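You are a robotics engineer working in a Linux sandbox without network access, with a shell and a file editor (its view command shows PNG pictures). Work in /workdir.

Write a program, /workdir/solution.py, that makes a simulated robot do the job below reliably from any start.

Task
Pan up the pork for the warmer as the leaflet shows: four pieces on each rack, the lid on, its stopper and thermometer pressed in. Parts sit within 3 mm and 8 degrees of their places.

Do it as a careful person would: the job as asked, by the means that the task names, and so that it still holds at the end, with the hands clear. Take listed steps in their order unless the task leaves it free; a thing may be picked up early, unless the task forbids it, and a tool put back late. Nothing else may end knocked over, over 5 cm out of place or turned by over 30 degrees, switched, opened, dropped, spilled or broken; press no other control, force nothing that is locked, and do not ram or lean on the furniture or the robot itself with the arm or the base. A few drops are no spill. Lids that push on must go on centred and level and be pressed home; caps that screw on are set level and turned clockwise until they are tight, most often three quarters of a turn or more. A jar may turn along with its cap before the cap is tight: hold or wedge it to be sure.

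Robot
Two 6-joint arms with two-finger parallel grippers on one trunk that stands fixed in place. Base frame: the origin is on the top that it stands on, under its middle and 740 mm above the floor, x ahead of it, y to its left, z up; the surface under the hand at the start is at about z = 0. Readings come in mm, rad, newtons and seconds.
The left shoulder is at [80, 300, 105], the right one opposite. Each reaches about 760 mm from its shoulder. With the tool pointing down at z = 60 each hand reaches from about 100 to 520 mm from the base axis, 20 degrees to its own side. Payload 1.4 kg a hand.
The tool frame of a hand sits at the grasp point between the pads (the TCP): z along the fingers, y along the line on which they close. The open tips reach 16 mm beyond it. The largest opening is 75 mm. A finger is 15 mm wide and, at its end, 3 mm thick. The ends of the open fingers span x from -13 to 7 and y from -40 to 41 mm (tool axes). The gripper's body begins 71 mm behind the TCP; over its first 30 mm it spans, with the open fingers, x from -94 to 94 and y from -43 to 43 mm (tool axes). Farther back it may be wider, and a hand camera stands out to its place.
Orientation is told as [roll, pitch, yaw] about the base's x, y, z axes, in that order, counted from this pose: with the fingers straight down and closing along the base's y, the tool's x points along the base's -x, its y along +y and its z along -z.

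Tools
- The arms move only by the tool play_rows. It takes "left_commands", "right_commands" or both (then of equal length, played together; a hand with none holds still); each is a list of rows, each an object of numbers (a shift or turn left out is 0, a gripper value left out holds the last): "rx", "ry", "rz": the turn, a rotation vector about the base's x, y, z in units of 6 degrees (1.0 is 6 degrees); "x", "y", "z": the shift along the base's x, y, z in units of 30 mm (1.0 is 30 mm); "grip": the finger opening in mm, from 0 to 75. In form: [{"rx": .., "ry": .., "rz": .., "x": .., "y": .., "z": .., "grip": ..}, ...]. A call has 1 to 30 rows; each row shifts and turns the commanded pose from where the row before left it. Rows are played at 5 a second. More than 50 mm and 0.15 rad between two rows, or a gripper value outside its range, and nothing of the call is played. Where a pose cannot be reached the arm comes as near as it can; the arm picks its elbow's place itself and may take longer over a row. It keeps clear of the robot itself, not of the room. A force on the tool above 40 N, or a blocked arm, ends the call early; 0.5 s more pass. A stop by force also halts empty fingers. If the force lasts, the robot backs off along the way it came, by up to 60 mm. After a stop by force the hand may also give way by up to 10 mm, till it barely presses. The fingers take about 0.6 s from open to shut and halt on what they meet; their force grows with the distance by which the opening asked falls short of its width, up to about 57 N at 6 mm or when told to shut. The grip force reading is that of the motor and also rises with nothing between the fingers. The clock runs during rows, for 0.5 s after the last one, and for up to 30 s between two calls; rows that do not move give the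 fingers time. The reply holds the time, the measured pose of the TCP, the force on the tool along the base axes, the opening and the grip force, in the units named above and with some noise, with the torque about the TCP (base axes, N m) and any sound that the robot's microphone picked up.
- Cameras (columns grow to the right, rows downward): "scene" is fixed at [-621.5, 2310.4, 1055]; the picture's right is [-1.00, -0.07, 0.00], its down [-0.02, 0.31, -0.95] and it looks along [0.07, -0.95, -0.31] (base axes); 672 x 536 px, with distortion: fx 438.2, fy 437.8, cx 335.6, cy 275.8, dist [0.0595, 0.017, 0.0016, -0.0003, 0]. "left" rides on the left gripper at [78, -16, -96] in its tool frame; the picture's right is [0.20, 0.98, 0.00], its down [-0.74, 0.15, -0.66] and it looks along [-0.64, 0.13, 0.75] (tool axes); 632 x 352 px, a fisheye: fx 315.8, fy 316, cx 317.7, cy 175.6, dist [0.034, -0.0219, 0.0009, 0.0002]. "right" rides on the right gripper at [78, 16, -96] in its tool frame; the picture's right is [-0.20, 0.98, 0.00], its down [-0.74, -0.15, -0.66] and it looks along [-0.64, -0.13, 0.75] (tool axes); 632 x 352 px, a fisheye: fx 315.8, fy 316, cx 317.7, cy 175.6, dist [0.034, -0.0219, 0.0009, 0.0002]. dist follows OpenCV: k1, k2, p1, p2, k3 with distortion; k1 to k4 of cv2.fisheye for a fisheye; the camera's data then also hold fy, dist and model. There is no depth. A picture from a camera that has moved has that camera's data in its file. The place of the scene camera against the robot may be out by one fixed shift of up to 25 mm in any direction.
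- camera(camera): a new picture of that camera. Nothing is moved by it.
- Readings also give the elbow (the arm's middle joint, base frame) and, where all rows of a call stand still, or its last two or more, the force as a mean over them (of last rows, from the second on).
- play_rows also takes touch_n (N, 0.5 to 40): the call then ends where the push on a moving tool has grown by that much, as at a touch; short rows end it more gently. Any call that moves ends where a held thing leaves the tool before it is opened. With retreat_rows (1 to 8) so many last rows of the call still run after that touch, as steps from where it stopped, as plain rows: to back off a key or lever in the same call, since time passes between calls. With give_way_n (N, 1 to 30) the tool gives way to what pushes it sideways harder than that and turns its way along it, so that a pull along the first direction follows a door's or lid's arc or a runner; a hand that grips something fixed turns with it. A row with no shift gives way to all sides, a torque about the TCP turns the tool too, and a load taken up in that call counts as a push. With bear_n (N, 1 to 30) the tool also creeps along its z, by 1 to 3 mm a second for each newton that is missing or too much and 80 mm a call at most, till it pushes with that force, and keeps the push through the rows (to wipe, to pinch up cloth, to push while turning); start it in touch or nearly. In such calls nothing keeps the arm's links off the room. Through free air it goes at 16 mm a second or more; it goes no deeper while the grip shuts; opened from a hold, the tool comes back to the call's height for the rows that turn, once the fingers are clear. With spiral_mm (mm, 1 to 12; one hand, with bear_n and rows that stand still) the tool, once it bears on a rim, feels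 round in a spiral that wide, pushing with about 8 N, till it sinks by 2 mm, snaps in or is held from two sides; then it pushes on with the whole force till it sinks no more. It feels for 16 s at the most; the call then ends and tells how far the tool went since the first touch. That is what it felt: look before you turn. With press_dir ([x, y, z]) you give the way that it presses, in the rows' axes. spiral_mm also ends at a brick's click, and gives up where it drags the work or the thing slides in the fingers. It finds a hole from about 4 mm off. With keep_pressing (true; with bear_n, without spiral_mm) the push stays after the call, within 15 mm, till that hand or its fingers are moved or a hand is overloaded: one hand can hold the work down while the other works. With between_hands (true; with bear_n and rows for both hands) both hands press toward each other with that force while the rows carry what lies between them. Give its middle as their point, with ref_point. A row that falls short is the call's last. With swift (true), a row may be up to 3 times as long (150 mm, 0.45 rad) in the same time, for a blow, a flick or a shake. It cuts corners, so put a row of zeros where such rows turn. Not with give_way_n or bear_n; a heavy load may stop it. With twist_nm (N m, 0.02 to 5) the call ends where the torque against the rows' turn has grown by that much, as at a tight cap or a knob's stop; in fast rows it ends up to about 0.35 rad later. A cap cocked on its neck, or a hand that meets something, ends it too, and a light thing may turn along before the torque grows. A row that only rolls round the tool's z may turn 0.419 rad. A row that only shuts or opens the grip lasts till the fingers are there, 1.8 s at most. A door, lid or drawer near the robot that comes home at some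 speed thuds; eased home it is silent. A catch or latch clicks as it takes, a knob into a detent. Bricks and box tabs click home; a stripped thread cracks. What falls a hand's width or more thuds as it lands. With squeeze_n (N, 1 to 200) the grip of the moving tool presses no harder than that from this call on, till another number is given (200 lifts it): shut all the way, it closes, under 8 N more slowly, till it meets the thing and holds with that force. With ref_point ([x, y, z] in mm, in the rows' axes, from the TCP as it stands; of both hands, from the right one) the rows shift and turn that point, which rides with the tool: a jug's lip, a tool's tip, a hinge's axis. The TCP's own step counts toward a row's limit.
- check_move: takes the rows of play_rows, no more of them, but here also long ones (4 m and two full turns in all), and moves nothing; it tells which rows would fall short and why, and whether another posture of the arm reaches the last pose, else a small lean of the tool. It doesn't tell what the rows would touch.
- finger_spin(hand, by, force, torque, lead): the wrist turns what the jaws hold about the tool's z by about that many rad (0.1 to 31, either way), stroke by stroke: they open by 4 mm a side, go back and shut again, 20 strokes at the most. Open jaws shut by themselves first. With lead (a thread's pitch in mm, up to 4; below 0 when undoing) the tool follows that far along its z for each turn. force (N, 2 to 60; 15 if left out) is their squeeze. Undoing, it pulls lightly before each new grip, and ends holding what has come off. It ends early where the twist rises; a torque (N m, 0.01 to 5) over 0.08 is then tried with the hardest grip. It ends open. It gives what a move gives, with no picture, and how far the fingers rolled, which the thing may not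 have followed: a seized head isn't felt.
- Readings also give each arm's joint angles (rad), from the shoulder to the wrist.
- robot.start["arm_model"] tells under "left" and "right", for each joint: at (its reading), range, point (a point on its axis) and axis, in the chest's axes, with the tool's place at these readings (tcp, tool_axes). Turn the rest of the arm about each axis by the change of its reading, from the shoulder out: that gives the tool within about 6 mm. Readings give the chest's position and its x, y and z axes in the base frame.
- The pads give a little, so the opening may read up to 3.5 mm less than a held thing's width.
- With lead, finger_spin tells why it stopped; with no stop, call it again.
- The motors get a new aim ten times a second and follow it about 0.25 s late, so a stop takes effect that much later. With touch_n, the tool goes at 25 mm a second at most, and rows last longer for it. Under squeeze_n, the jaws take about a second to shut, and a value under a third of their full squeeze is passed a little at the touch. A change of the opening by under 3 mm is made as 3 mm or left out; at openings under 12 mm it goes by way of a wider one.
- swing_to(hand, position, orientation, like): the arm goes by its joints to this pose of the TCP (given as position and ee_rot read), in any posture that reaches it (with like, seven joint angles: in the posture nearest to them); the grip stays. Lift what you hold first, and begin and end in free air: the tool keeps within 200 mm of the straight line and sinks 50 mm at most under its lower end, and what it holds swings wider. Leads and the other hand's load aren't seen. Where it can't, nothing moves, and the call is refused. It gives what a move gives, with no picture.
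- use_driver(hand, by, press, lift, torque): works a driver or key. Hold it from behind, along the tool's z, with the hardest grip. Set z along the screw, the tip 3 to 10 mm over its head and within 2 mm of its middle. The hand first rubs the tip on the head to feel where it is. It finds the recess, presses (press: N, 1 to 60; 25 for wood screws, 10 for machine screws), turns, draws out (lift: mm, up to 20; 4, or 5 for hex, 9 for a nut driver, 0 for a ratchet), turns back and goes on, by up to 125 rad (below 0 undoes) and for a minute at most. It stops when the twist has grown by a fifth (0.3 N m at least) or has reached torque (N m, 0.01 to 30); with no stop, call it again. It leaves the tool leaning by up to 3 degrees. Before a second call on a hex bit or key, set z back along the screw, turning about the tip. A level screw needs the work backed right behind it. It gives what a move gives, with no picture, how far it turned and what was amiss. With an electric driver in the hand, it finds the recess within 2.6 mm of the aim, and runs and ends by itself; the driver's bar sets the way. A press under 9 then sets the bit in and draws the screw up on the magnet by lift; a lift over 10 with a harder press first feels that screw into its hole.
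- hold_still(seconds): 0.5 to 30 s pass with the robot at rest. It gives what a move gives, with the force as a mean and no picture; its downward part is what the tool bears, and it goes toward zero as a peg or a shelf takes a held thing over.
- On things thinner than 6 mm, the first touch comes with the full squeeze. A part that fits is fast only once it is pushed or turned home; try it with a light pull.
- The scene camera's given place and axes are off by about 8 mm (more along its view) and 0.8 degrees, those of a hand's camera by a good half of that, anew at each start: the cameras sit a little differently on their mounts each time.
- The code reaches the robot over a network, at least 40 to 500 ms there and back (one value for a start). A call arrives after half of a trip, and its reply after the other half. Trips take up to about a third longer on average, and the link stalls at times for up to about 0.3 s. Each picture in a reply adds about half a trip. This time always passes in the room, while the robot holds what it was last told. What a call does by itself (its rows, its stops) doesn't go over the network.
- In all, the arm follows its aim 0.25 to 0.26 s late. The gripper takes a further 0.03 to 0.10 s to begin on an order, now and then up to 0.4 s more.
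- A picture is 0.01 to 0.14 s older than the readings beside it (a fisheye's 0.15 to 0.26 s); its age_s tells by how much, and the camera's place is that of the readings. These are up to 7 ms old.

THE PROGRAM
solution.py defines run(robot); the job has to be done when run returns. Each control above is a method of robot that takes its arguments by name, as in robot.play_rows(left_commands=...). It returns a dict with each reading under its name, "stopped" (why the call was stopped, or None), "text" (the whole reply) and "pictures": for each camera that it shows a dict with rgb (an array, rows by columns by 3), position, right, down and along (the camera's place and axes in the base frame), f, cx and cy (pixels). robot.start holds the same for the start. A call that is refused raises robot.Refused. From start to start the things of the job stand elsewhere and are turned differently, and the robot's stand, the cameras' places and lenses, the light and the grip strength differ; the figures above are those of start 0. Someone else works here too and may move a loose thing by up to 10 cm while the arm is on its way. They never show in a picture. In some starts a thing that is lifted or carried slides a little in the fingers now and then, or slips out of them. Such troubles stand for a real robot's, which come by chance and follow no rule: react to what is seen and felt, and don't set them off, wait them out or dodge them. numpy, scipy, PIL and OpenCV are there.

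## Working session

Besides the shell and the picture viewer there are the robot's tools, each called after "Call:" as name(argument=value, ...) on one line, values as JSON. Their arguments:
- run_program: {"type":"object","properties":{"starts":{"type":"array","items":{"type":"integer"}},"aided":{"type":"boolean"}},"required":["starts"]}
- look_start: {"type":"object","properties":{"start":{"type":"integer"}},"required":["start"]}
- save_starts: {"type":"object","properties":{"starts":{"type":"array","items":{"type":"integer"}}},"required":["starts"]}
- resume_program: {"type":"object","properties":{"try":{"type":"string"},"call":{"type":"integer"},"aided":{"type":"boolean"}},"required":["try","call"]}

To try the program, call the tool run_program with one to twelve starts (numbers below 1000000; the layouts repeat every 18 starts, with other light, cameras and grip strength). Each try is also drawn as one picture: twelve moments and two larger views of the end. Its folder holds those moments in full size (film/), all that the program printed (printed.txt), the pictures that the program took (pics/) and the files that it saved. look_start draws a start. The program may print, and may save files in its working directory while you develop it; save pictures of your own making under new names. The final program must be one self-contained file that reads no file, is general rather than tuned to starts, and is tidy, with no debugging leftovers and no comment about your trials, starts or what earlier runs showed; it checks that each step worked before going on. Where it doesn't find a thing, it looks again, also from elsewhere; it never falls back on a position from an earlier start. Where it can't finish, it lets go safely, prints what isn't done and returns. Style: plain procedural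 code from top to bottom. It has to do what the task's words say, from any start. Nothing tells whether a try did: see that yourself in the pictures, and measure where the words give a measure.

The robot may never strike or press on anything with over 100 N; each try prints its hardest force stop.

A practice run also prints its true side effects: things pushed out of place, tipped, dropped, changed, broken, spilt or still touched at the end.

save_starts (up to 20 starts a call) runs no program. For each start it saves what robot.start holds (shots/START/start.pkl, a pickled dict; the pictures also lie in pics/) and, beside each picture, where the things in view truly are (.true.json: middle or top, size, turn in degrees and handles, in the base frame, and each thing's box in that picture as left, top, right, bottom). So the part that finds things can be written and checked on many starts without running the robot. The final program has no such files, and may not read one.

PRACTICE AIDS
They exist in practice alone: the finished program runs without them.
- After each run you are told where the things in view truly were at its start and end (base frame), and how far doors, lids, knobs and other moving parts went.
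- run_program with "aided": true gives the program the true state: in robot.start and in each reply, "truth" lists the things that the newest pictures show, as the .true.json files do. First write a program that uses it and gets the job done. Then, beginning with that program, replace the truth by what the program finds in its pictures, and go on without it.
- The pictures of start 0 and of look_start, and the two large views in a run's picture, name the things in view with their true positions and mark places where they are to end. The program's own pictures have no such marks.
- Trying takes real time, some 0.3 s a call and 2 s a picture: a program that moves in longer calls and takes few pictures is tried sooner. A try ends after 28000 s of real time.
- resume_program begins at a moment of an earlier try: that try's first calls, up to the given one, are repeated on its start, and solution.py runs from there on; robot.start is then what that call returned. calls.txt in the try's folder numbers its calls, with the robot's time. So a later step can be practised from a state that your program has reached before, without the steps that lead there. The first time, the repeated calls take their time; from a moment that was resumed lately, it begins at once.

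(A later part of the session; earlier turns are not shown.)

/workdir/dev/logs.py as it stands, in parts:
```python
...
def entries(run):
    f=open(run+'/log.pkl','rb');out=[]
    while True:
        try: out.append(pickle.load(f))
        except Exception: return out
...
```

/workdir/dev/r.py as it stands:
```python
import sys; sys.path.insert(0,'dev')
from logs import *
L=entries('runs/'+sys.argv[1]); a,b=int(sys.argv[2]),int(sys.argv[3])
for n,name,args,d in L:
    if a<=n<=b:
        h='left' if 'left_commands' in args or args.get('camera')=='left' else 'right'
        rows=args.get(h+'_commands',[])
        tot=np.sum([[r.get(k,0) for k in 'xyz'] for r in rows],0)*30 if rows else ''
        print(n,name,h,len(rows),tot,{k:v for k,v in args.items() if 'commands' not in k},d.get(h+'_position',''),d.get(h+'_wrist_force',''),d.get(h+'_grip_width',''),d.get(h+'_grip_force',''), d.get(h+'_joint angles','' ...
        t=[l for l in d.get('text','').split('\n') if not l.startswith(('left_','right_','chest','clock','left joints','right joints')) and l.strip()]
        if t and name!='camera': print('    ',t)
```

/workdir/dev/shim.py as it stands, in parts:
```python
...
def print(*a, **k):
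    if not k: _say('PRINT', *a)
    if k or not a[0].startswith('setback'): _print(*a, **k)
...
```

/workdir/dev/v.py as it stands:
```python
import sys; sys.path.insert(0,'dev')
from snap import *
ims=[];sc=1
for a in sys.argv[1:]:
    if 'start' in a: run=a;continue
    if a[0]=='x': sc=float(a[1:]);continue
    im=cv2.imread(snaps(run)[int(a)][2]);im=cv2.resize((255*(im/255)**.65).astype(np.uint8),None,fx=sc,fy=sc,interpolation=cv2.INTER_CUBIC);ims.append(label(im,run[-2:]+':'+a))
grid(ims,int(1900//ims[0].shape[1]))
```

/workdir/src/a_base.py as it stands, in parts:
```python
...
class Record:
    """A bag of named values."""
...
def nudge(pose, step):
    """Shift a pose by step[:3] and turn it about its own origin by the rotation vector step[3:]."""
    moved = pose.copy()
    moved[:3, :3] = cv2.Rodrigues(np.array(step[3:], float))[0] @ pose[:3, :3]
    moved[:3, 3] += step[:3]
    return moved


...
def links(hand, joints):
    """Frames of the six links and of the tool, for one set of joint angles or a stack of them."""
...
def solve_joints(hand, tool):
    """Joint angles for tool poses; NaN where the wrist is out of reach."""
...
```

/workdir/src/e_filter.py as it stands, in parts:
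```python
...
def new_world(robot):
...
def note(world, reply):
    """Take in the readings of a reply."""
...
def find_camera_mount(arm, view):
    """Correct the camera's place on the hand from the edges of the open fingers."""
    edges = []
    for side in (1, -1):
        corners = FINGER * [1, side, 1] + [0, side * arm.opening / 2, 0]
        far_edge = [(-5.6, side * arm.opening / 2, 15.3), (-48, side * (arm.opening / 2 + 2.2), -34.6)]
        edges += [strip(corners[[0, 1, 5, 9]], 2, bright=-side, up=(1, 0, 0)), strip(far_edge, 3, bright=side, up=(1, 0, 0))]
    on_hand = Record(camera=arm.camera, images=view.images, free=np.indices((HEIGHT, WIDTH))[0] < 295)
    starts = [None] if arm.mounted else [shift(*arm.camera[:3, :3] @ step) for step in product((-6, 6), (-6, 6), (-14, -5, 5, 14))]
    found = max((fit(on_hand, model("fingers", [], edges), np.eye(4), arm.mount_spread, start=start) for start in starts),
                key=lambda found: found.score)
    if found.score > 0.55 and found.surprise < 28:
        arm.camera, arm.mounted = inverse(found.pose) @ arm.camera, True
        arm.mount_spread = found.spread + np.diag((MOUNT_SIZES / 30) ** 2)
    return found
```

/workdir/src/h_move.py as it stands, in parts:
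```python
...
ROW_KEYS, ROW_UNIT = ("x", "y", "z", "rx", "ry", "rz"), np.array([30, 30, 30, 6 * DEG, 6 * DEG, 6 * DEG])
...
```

```bash
cd /workdir; sed -i 's/(-14, -5, 5, 14)/(-20, -10, 0, 10, 20)/' src/e_filter.py; awk -F'[][ ]' '$2>=412 && $2<=472' runs/014_start18/dev.txt | cut -c1-170;  python3 dev/r.py 014_start18 438 441 j | cut -c1-260; python3 dev/v.py 014_start18 418 424 435
```

```text
[412 675s]   look tal:0.6/0.87/0 lid:0.3/0.55/4 pan:0.6/0.65/1 | pork True err [-0.4  1.9 -0.1] yaw -0.4 tilt 0/0
[412 675s] PLACED pork [1.1 0.1 0.1] TRUE off [0.6 0.5] z [65.0, 105.0] yaw 0 tilt 0
[412 675s] PLAN left pork 7 [605. -48.  -0.] -> [317.  -7.  18.] RELAY cost 14.3 lean 50 tilt -0 cpu 82
[415 686s]   look the:1.0/0.66/10 hol:0.6/0.40/1 | pork True err [ 0.4  4.5 -0.3] yaw -0.8 tilt 0/0
[415 686s]   MEASURE True [ -3.  14. 243.]
[415 686s] INSPECT pork 7 err [ 0.4  4.5 -0.2] yaw -0.8 tilt 0/0 => err [-0.2  0.8 -0.9] yaw -0.7 tilt 0/0
[415 686s] PLAN left pork 7 [608. -45.  -1.] -> [251. -19.  18.] RELAY cost 13.9 lean 50 tilt -0 cpu 86
[418 700s]   look lid!:0.3/0.22/10 the:0.8/0.59/2 hol:0.4/0.79/12 | pork True err [-0.2  0.8 -1. ] yaw -0.7 tilt 0/0
[422 707s]   settle 2  [-1.3 -0.6  1.3] [-0.5 -1.  -0.3] 0.4 deg [-0.4, 0.1, 0.0]
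[423 708s]   grip (0, 25) 41.2 21.5
[424 708s]   mottle False 0 err [ 0.5 -1.  -0.9] yaw -1.6 tilt 0/0
[424 708s] PRINT setback: the pork is not seen between the fingers
[424 708s] RECOVER <run_path>.Setback: the pork is not seen between the fingers
[425 709s]   grip (50,) 50.2 0.1
[429 717s]   look hol:0.2/0.65/1 | pork True err [-0.3 -1.7 -0.9] yaw -2.6 tilt 0/0
[429 717s]   MEASURE True [ -2.  10. 221.]
[429 717s] INSPECT pork 7 err [ 0.5 -1.  -0.9] yaw -1.6 tilt 0/0 => err [-1.4 -1.  -1. ] yaw -2.6 tilt 0/0
[429 717s] PLAN left pork 7 [608. -47.  -1.] -> [297.  18.  18.] RELAY cost 14.5 lean 50 tilt -0 cpu 93
[431 728s]   look lid!:0.4/0.16/6 the:0.8/0.67/1 hol:0.6/0.53/16 | pork True err [-1.5 -1.  -1. ] yaw -2.6 tilt 0/0
[433 733s]   settle 0  [0.8 0.3 0.7] [0.8 0.3 0.7] 0.6 deg [-0.7, 1.1, 0.7]
[434 734s]   grip (0, 25) 41.5 20.4
[435 734s]   mottle False 0 err [-0.8 -0.2 -1. ] yaw -2.8 tilt 1/0
[435 734s] PRINT setback: the pork is not seen between the fingers
[435 734s] RECOVER <run_path>.Setback: the pork is not seen between the fingers
[436 735s]   grip (50,) 49.5 0.1
[440 750s]   TEXT stopped in row 22 (right hand): the arm was blocked; the commanded pose is now the measured one | ['stops so far: 1'] [[0.0, 0.3, -1.6]]
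[440 750s] PRINT setback: the right arm was stopped: stopped in row 22 (right hand): the arm was blocked; the commanded pose is now the measured one
[440 750s] PLAN left pork 7 [608. -47.  -1.] -> [303.  16.  18.] RELAY cost 14.9 lean 41 tilt 9 cpu 97
[443 764s]   look lid!:0.3/0.30/1 the:0.9/0.89/1 hol:0.4/0.68/6 | pork True err [-2.2 -1.7 -1. ] yaw -4.8 tilt 1/0
[449 772s]   settle 4  [-1.1  0.6  2.3] [-0.7 -0.8 -2.8] 0.2 deg [1.2, -1.5, 0.2]
[450 774s]   grip (0, 25) 43.8 22.0
[451 774s]   mottle True 99 err [-3.6 -1.2 -1.3] yaw -5.7 tilt 1/0
[455 781s]   track False 0.44 [0. 0.] 0 err [ 5.   2.  -5.6] yaw -7.0 tilt 1/7
[455 781s]   look gra:0.4/0.92/2 tal:0.4/0.48/2 sto:0.3/0.86/1 the:0.9/0.86/1 pan:0.4/0.57/2 hol!:0.8/0.43/49 | None
[456 783s]   settle 1  [-1.1  0.1  4.9] [-0.7  0.6  0.4] 0.4 deg [0.4, -0.9, -2.0]
[458 785s]   track False 0.33 [0. 0.] 0 err [ 5.6  1.9 -7. ] yaw -7.2 tilt 1/5
[458 785s]   look gra:0.4/0.82/2 tal!:0.3/0.41/1 the:0.8/0.80/2 pan!:0.4/0.40/6 hol!:0.6/0.20/11 | None
[460 788s]   settle 2  [-0.2 -0.9  5.2] [-0.3 -0.4 -0.2] 0.3 deg [-0.8, 0.6, -1.3]
[465 794s]   settle 4  [-0.2 -0.1  2.9] [0.4 0.4 1.3] 0.2 deg [0.2, 0.1, -1.6]
[466 795s]   grip (50,) 50.0 0.0
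[469 798s]   look gra:0.5/0.82/1 tal!:0.5/0.39/1 sto:1.0/0.81/4 the:0.8/0.82/1 pan:0.5/0.51/1 hol:0.6/0.51/20 | pork True err [6.1 2.9 0. ] yaw -8.3 tilt 0/0
[469 798s] PLAN left pork 7 [303.  17.  18.] -> [195. 324.  65.]  cost 9.1 lean 10 tilt -10 cpu 105
[472 811s]   look gra:0.5/0.74/4 the:0.9/0.81/4 hol:0.5/0.66/3 | pork True err [6.1 2.9 0. ] yaw -8.3 tilt 0/0
[472 811s]   FOLLOW pork 7 True [ 6.5  6.1 -0.4] err [-1.8 -1.2 -0.4] yaw -1.2 tilt 0/0
[472 811s]   MEASURE True [ 10.   6. 232.]
[472 811s] INSPECT pork 7 err [6.1 2.9 0. ] yaw -8.3 tilt 0/0 => err [-1.9 -1.4 -0.4] yaw -1.2 tilt 0/0
[472 811s] PLAN left pork 7 [310.  23.  18.] -> [195. 324.  65.]  cost 8.6 lean 14 tilt -10 cpu 112
438 play_rows left 6 [-26.63  32.25  20.75] {} [566.1, -6.2, 75.5] [1.1, -0.5, -0.5] 49.5 0.0 [0.48, 0.67, 0.0, 1.374, 0.182, 1.29, -0.187]
439 play_rows left 26 [-442.92  532.62  197.75] {} [124.8, 527.1, 278.3] [1.3, 0.2, 0.8] 49.5 0.0 [-1.292, -0.302, 0.0, 1.485, 1.398, 1.571, -0.003]
440 play_rows right 22 [ 566.94  437.47 -102.39] {} [691.1, -88.7, 166.1] [0.0, 0.3, -1.6] 56.0 0.0 [0.194, 1.018, 0.0, 0.532, 0.716, 1.307, 1.587]
     ['stops so far: 1', 'stopped in row 22 (right hand): the arm was blocked; the commanded pose is now the measured one']
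441 play_rows right 22 [-568.28 -437.66  106.96] {} [122.9, -534.0, 306.9] [0.1, -0.1, 1.2] 56.0 0.0 [-1.351, -0.232, 0.0, 1.307, 1.482, 1.492, -0.061]
     ['stops so far: 1']
```

View /workdir/v/a.jpg

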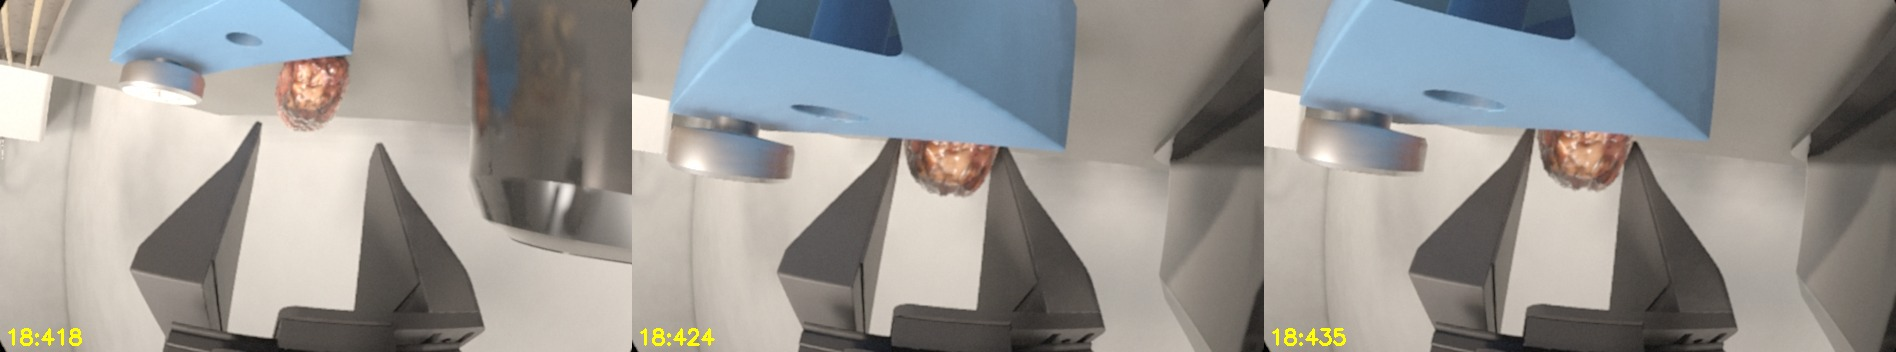

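```bash
cd /workdir; cat > dev/sc2.py <<'EOF'
from snap import *
np.set_printoptions(legacy='1.25',precision=2,suppress=True,linewidth=200)
import glob
R=[]
for run in sorted(os.path.basename(p) for p in glob.glob('/workdir/runs/01[04]_*')+glob.glob('/workdir/runs/009_*')):
    L=entries('/workdir/runs/'+run);w=new_world(Record(start=L[0][3]))
    for n,name,a,d in L[1:]:
        if name=='play_rows':
            h='left' if 'left_commands' in a else 'right';arm=w.arms[h];T=[links(h,arm.joints)[6]]
            for r in a[h+'_commands']: T.append(nudge(T[-1],np.array([r.get(k,0) for k in ROW_KEYS])*ROW_UNIT))
            q=solve_joints(h,np.array(T));s=np.nan_to_num(np.abs(np.diff(q,axis=0)),nan=9)
            if len(s)>3: R.append((s[:,:3].max(),s[:,3:].max(),np.nanmin(q[:,2]),run,n,d['stopped'],q[-6:,2]))
        if 'left_position' in d: note(w,d)
for r in R:
    if r[5] and 'blocked' in r[5]: print('%.2f %.2f %.2f'%r[:3],r[3],r[4],r[5][:20],r[6])
print()
for r in sorted(R,key=lambda r:-r[0])[:12]: print('%.2f %.2f %.2f'%r[:3],r[3],r[4],r[5] and r[5][:20])
print(np.percentile([r[0] for r in R],[50,90,99]),np.percentile([r[2] for r in R],[.2,1,5]))
EOF
OMP_NUM_THREADS=1 python3 dev/sc2.py
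```

```text
0.16 0.05 0.65 009_start0 644 stopped in row 15 (r [1.21 1.06 0.9  0.73 0.65 0.65]
0.07 0.05 0.65 009_start0 880 stopped in row 7 (ri [0.75 0.81 0.86 0.9  0.92 0.92]
0.04 0.05 2.51 009_start15 490 stopped in row 5 (le [2.62 2.6  2.57 2.53 2.51 2.51]
0.03 0.04 1.15 010_start10 63 stopped in row 6 (ri [1.26 1.23 1.2  1.17 1.15 1.15]
0.10 0.10 0.52 014_start18 440 stopped in row 22 (r [0.67 0.62 0.58 0.54 0.52 0.52]

0.30 0.23 0.78 010_start16 217 None
0.30 0.22 1.59 009_start8 779 None
0.30 0.13 0.69 009_start15 434 None
0.28 0.20 0.58 010_start16 215 None
0.27 0.25 0.68 010_start13 174 None
0.25 0.21 1.50 010_start0 79 None
0.25 0.11 1.50 009_start2 344 None
0.25 0.14 1.50 009_start10 417 None
0.24 0.11 1.50 009_start13 941 None
0.24 0.11 1.50 009_start10 480 None
0.24 0.23 1.89 009_start13 735 None
0.24 0.22 1.26 009_start8 569 None
[0.04 0.14 0.19] [0.52 0.6  0.7 ]
```

```bash
cd /workdir; wc -l src/*.py; cat src/a_base.py src/b_models.py
```

```text
  179 src/a_base.py
  140 src/b_models.py
  170 src/c_fit.py
   72 src/d_search.py
  264 src/e_filter.py
  124 src/f_find.py
  120 src/g_space.py
  113 src/h_move.py
  232 src/i_look.py
  190 src/j_plan.py
  176 src/k_handle.py
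   92 src/l_job.py
 1872 total
"""Pan up the pork: two racks with four pieces each, then the lid, its stopper and its thermometer.

Lengths are in mm and poses are 4 x 4 matrices in the frame of the table.  The hand cameras fit
models of the parts; one Kalman filter holds the poses of the parts and the errors of both arms.
"""
import re
from contextlib import suppress
from itertools import chain, islice, product

import cv2
import numpy as np
from scipy.sparse.csgraph import dijkstra
from scipy.spatial.transform import Rotation


class Record:
    """A bag of named values."""

    def __init__(self, **values):
        vars(self).update(values)


class Setback(Exception):
    """A step went wrong in a way that a fresh look and another try may mend."""


# ------------------------------------------------------------------ poses

UP = np.array([0.0, 0.0, 1.0])
DEG = np.pi / 180


def shift(x=0.0, y=0.0, z=0.0):
    pose = np.eye(4)
    pose[:3, 3] = x, y, z
    return pose


def turn(axis, angle):
    """Rotation about axis 0, 1 or 2; an array of angles gives a stack of poses."""
    angle = np.asarray(angle, float)
    pose = np.zeros(angle.shape + (4, 4))
    i, j = (axis + 1) % 3, (axis + 2) % 3
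    pose[..., axis, axis] = pose[..., 3, 3] = 1
    pose[..., i, i] = pose[..., j, j] = np.cos(angle)
    pose[..., j, i] = np.sin(angle)
    pose[..., i, j] = -np.sin(angle)
    return pose


def inverse(pose):
    return np.linalg.inv(pose)


def carry(pose, points):
    return points @ np.swapaxes(pose[..., :3, :3], -1, -2) + pose[..., None, :3, 3]


def nudge(pose, step):
    """Shift a pose by step[:3] and turn it about its own origin by the rotation vector step[3:]."""
    moved = pose.copy()
    moved[:3, :3] = cv2.Rodrigues(np.array(step[3:], float))[0] @ pose[:3, :3]
    moved[:3, 3] += step[:3]
    return moved


def difference(pose, origin):
    """The step that nudges origin to pose."""
    rotation = Rotation.from_matrix(pose[:3, :3] @ origin[:3, :3].T)
    return np.r_[pose[:3, 3] - origin[:3, 3], rotation.as_rotvec()]


def heading(pose):
    return np.arctan2(pose[1, 0], pose[0, 0])


def length(vectors):
    return np.sqrt(np.sum(np.square(vectors), axis=-1))


def unit(vectors):
    return vectors / (length(vectors)[..., None] + 1e-9)


# ------------------------------------------------------------------ arms

SIDE = {"left": 1.0, "right": -1.0}
JOINT_LOW = np.array([-2.583, -1.536, 0.40, -1.536, 0.25, -2.059])
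JOINT_HIGH = np.array([3.019, 2.059, 3.054, 1.536, 2.89, 2.059])
UPPER_ARM, FOREARM, ELBOW_BEND = 264.0, np.hypot(60, 245), np.arctan2(60, 245)
TCP_FROM_WRIST = np.array([44.0, 0.0, 166.3])
FINGERS_DOWN = turn(1, np.pi)


def mount(hand):
    return shift(60, 300 * SIDE[hand], 105)


def links(hand, joints):
    """Frames of the six links and of the tool, for one set of joint angles or a stack of them."""
    side, q = SIDE[hand], np.moveaxis(np.asarray(joints, float), -1, 0)
    frames = [mount(hand) @ turn(2, -side * q[0])]
    for step in (shift(20) @ turn(1, q[1]), shift(z=UPPER_ARM) @ turn(1, q[2]),
                 shift(-60, 0, 245) @ turn(1, q[3]), shift(z=74) @ turn(0, side * (np.pi / 2 - q[4])),
                 turn(2, -side * q[5]), shift(*TCP_FROM_WRIST)):
        frames.append(frames[-1] @ step)
    return np.stack(frames, -3)


def solve_joints(hand, tool):
    """Joint angles for tool poses; NaN where the wrist is out of reach."""
    side = SIDE[hand]
    wrist = tool[..., :3, 3] - tool[..., :3, :3] @ TCP_FROM_WRIST - mount(hand)[:3, 3]
    azimuth = np.arctan2(wrist[..., 1], wrist[..., 0])
    local = turn(2, -azimuth) @ tool
    pitch = np.arctan2(local[..., 0, 2], local[..., 2, 2]) % (2 * np.pi)
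    swing = np.arcsin(np.clip(-local[..., 1, 2], -1, 1))
    rest = turn(0, -swing) @ turn(1, -pitch) @ local
    out = np.hypot(wrist[..., 0], wrist[..., 1]) - 20 - 74 * np.sin(pitch)
    rise = wrist[..., 2] - 74 * np.cos(pitch)
    cosine = (out ** 2 + rise ** 2 - UPPER_ARM ** 2 - FOREARM ** 2) / (2 * UPPER_ARM * FOREARM)
    bend = np.arccos(np.where(np.abs(cosine) < 1, cosine, np.nan))
    shoulder = np.arctan2(out, rise) - np.arctan2(FOREARM * np.sin(bend), UPPER_ARM + FOREARM * np.cos(bend))
    elbow = bend + ELBOW_BEND
    return np.stack([-side * azimuth, shoulder, elbow, pitch - shoulder - elbow, np.pi / 2 - side * swing,
                     -side * np.arctan2(rest[..., 1, 0], rest[..., 0, 0])], -1)


def joint_room(joints):
    """Angle left to the nearest joint limit; negative where there is no solution."""
    return np.nan_to_num(np.minimum(joints - JOINT_LOW, JOINT_HIGH - joints).min(-1), nan=-1.0)


def joint_axes(hand, frames):
    side = SIDE[hand]
    return np.stack([frames[..., link, :3, axis] * sign for link, (axis, sign) in
                     enumerate([(2, -side), (1, 1), (1, 1), (1, 1), (0, -side), (2, -side)])], -2)


def weight_torques(hand, frames, load=0.0):
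    """Torque in N m that the arm's own weight and a load in kg put on each joint."""
    origins = frames[..., :3, 3]
    along = frames[..., 6, :3, 2]
    masses = [(1, 1.47, (origins[..., 1, :] + origins[..., 2, :]) / 2),
              (2, 0.98, (origins[..., 2, :] + origins[..., 3, :]) / 2),
              (3, 0.46, (origins[..., 3, :] + origins[..., 4, :]) / 2),
              (4, 0.35, origins[..., 4, :] + 10 * along),
              (5, 0.60, origins[..., 4, :] + 80 * along), (5, load, origins[..., 6, :])]
    axes, torques = joint_axes(hand, frames), np.zeros(frames.shape[:-3] + (6,))
    for link, mass, centre in masses:
        lever = centre[..., None, :] - origins[..., :link + 1, :]
        torques[..., :link + 1] += 9.81e-3 * mass * (lever[..., 0] * axes[..., :link + 1, 1]
                                                     - lever[..., 1] * axes[..., :link + 1, 0])
    return torques


# ------------------------------------------------------------------ cameras

FOCAL, CENTRE = np.array([315.8, 316.0]), np.array([317.7, 175.6])
DISTORTION = (0.034, -0.0219, 0.0009, 0.0002)
WIDTH, HEIGHT = 632, 352


def camera_mount(hand):
    side = SIDE[hand]
    axes = [[0.2028 * side, 0.9792, 0], [-0.7386, 0.1529 * side, -0.6566], [-0.643, 0.1332 * side, 0.7542]]
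    pose = shift(78, -16.2 * side, -96.3)
    pose[:3, :3] = Rotation.from_matrix(np.transpose(axes)).as_matrix()
    return pose


def project(points):
    """Pixels of points given in the frame of a hand camera."""
    radius = np.hypot(points[..., 0], points[..., 1]) + 1e-9
    angle = np.minimum(np.arctan2(radius, points[..., 2]), 1.5)
    bent = angle * np.polyval(DISTORTION[::-1] + (1.0,), angle ** 2)
    return CENTRE + FOCAL * points[..., :2] * (bent / radius)[..., None]


# ------------------------------------------------------------------ models of the things

GREY, MEAT, RED, BLUE, MOTTLE = range(5)


def strip(corners, spacing, radius=0.0, bright=0, face=(0, 0), up=UP, channel=GREY):
    """Edge samples along a polyline.

    A row holds the point, the tangent, the brighter side, the direction that it shows to, the radius
    if it is a bright bar, and the picture channel.  Sides count outward from a counterclockwise loop.
    """
    corners = np.array(corners, float)
    steps = np.diff(corners, axis=0)
    ends = np.r_[0, np.cumsum(length(steps))]
    count = max(round(ends[-1] / spacing), 1)
    places = (np.arange(count) + 0.5) * ends[-1] / count
    index = np.searchsorted(ends, places) - 1
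    tangents = unit(steps[index])
    outward = unit(np.cross(tangents, up))
    return np.column_stack([corners[index] + (places - ends[index])[:, None] * tangents, tangents, bright * outward,
                            face[0] * outward + face[1] * np.array(up), np.full(count, radius), np.full(count, channel)])


def loop(half_x, half_y, corner, z, x=0.0, y=0.0):
    """A closed counterclockwise rectangle with round corners."""
    arcs = []
    for quarter, signs in enumerate([(1, 1), (-1, 1), (-1, -1), (1, -1)]):
        angles = (quarter + np.linspace(0, 1, 7)) * np.pi / 2
        centre = np.multiply(signs, (half_x - corner, half_y - corner)) + (x, y)
        arcs.append(np.c_[centre + corner * np.c_[np.cos(angles), np.sin(angles)], np.full(7, z)])
    return np.vstack(arcs + [arcs[0][:1]])


def ring(radius, z, x=0.0, y=0.0):
    return loop(radius, radius, radius, z, x, y)


def slab(half_x, half_y, corner, low, high, x=0.0, y=0.0, wall=1e3):
    """An upright solid over a rounded rectangle; hollow if a wall thickness is given."""
    return np.array([x, y, (low + high) / 2, half_x - corner, half_y - corner, (high - low) / 2, corner, wall])


def distance_to(solids, points, beyond):
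    """Signed distance from points to the nearest of the (pose, slabs) solids, exact up to beyond."""
    flat = points.reshape(-1, 3)
    nearest = np.full(len(flat), beyond + 1.0)
    for pose, slabs in solids:
        local = (flat - pose[:3, 3]) @ pose[:3, :3]
        size = slabs[:, 3:6] + slabs[:, 6:7] * [1, 1, 0] + beyond
        close = np.all((local > (slabs[:, :3] - size).min(0)) & (local < (slabs[:, :3] + size).max(0)), 1)
        if close.any():
            x, y, z = np.moveaxis(np.abs(local[close, None] - slabs[:, :3]) - slabs[:, 3:6], -1, 0)
            side = np.hypot(np.maximum(x, 0), np.maximum(y, 0)) + np.minimum(np.maximum(x, y), 0) - slabs[:, 6]
            side = np.maximum(side, -side - slabs[:, 7])
            gap = np.hypot(np.maximum(side, 0), np.maximum(z, 0)) + np.minimum(np.maximum(side, z), 0)
            nearest[close] = np.minimum(nearest[close], gap.min(1))
    return nearest.reshape(points.shape[:-1])


def model(name, slabs, edges=(), bodies=(), **options):
    """A kind of thing; its origin lies on the surface that it stands on.

    slabs fill its volume, edges are its visible lines, and bodies are convex parts known by their outline.
    sketch, if given, stands in for both in the search.  twins are the moves after which it looks much the same.
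    """
    traits = dict(channel=GREY, roughness=0.3, spacing=3.0, needed=0.45, period=np.pi, opaque=True, mass=0.02,
                  sketch=[], twins=[])
    return Record(name=name, slabs=np.array(slabs), edges=np.vstack([np.zeros((0, 14)), *edges]), bodies=list(bodies),
                  **{**traits, **options})


def rack_model(name, deck, half_width):
    """Wires along x at the height deck, raised cross bars, a tab in the middle and four legs."""
    bars = (-133.6, -73.5, 73.5, 133.6)
    edges = [strip([(-128, y, deck), (128, y, deck)], 8 if abs(y) == 60 else 24, 1.2) for y in range(-60, 61, 12)]
    edges += [strip([(x, -56, deck + 6.9), (x, 56, deck + 6.9)], 4, 1.5) for x in bars]
    edges += [strip([(0, -22, deck + 32.3), (0, 22, deck + 32.3)], 4, 2)]
    slabs = [slab(136, 62, 0, deck - 2, deck + 1.5), slab(2, 25, 0, deck, deck + 33)]
    slabs += [slab(1.5, 62, 0, deck, deck + 8.5, x) for x in bars]
    slabs += [slab(2, 2, 0, 0, deck, x, y) for x in (-116, 116) for y in (2 - half_width, half_width - 2)]
    return model(name, slabs, edges, mass=0.15, twins=[shift(y=12 * wires) for wires in (-3, -2, -1, 1, 2, 3)])


def lathe(*profile):
    """Corners of a round convex body from (radius, z) pairs."""
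    return np.vstack([ring(radius, z) for radius, z in profile])


def skin(profile, spacing):
    """Samples all over a loaf that is given by the half length, half width and height of its contours."""
    parts = []
    for low, high in zip(profile, profile[1:]):
        _, out, up = high - low
        count = round(np.hypot(out, up) / spacing)
        for x, y, z in low + np.outer(np.arange(count) + 0.5, high - low) / count:
            parts.append(strip(loop(x, y, y, z), spacing, face=unit(np.array([up, -out]))))
    return np.vstack(parts)


PAN_FLOOR, LOW_DECK, TALL_DECK, GRATE_TOP = 4.0, 7.9, 60.4, 18.0
GROMMET_X, GROMMET_Z, HANDLE_Z = 73.5, 78.5, 105.0
PORK_BOX = np.array([104.0, 46.0])
PORK_PROFILE = np.array([(30, 1, 0), (41, 12, 0.3), (46, 17, 2.5), (50.3, 19.5, 10), (50.4, 20.5, 20), (44, 17.5, 32),
                         (33, 10.5, 38.6), (23, 0.5, 40)])
PAN = model("pan", [slab(158, 92, 39, 55, 60, wall=9), slab(151, 86, 34, 0, 55, wall=5), slab(145, 80, 30, 0, PAN_FLOOR)],
            [strip(loop(149.3, 83, 31, 59.8), 7, bright=1), strip(loop(157.6, 91.9, 39.7, 59.3), 7),
             strip(loop(146.6, 81.4, 29.6, 2.2), 7, bright=1, face=(1, -0.25))], needed=0.4)
LOW_RACK = rack_model("low rack", LOW_DECK, 62.5)
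TALL_RACK = rack_model("tall rack", TALL_DECK, 76)
LID = model("lid", [slab(157, 91, 39, 0, 8), slab(148, 82, 30, 8, 40), slab(145, 79, 27, 40, 68), slab(137, 71, 20, 68, 76),
                    slab(40, 6, 6, 99, 112), slab(6, 6, 6, 76, 99, -34), slab(6, 6, 6, 76, 99, 34)],
            [strip([(-24, 0, HANDLE_Z), (24, 0, HANDLE_Z)], 3, 6)]
            + [strip(ring(8, 80.2, x), 3, bright=-1, face=(1, 0.1)) for x in (-34, 34)]
            + [strip(ring(radius, z, side * GROMMET_X), spacing, bright=bright) for side, radius, z, spacing, bright in
               ((-1, 11.3, GROMMET_Z, 3, -1), (-1, 6, 77.2, 2.4, 1), (1, 9.1, GROMMET_Z, 3, -1), (1, 2.6, 77.2, 1.6, 1))],
            [loop(157, 91.2, 39.5, 5.5),
             np.vstack([loop(144.6 + more, 78.7 + more, 27 + more, z) for more, z in ((3.9, 7), (0, 59), (-2.8, 65.7), (-14, 74.7))])],
            sketch=[strip(loop(157, 91.2, 39.5, 5.5), 16), strip(loop(142, 76, 24, 66), 24), strip([(-30, 0, HANDLE_Z), (30, 0, HANDLE_Z)], 2, 6)]
            + [strip(ring(10, GROMMET_Z, x), 3, bright=-1) for x in (-GROMMET_X, GROMMET_X)], 
            twins=[turn(2, np.pi)], spacing=7.0, needed=0.4, mass=0.45)
GRATE = model("grate", [slab(152, 140, 4, 0, 13.5), slab(152, 128, 0, 13.5, GRATE_TOP)],
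              [strip([(-146, y, 17), (146, y, 17)], 20, 1.5) for y in np.linspace(-126.4, 126.4, 15)]
              + [strip(loop(151, 137.4, 4, 11.4), 8)], needed=0.35, opaque=False)
PORK = model("pork", [slab(50, 21.5, 20, 0, 28), slab(44, 16, 15, 28, 40)],
             bodies=[np.vstack([loop(x, y, y, z) for x, y, z in PORK_PROFILE[2:-1]])], skin=skin(PORK_PROFILE, 2.5),
             channel=MEAT, roughness=2.0, spacing=4.0, needed=0.4, mass=0.1)
STOPPER = model("stopper", [slab(5.3, 5.3, 5.3, 0, 8), slab(13, 13, 13, 8, 12), slab(8.5, 8.5, 8.5, 12, 28.5)],
                bodies=[lathe((4.6, 0), (5.3, 1), (5.3, 7.9)), lathe((12.7, 7.9), (12.7, 10.8), (7.5, 13)),
                        lathe((7.5, 13), (8.5, 25.8), (7.1, 27.7))], channel=RED, spacing=1.5, period=0.0)
THERMOMETER = model("thermometer", [slab(2.2, 2.2, 2.2, 0, 21.5), slab(7.5, 7.5, 7.5, 21.5, 25.5), slab(21, 21, 21, 25.5, 38)],
                    [strip(ring(19.1, 37.7), 1.2, bright=-1, face=(-1, 0.2)), strip(ring(21, 35.6), 2.5, bright=-1, face=(1, -0.5))],
                    [lathe((2.2, 0), (2.2, 22)), lathe((7.5, 21.5), (7.5, 26)), lathe((19.7, 25.5), (21, 27.6), (21, 35.5), (19.1, 37.7))],
                    spacing=5.0, period=0.0)
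HOLDER = model("holder", [slab(60, 22, 0, 0, 30), slab(81, 11, 0, 0, 5)],
               bodies=[np.vstack([loop(58.5, 20.5, 0, z) for z in (0, 30)])], channel=BLUE, roughness=1.0, needed=0.35)
LEAFLET = model("leaflet", [slab(212, 96 - z / 4, 0, z, z + 45, y=z / 4) for z in range(0, 265, 45)],
                [strip([(-210, -94, 3), (210, -94, 3), (210, 42, 265), (-210, 42, 265), (-210, -94, 3)], 12,
                       bright=-1, up=(0, -0.89, 0.46))], roughness=2.0, needed=0.35, period=2 * np.pi)
```

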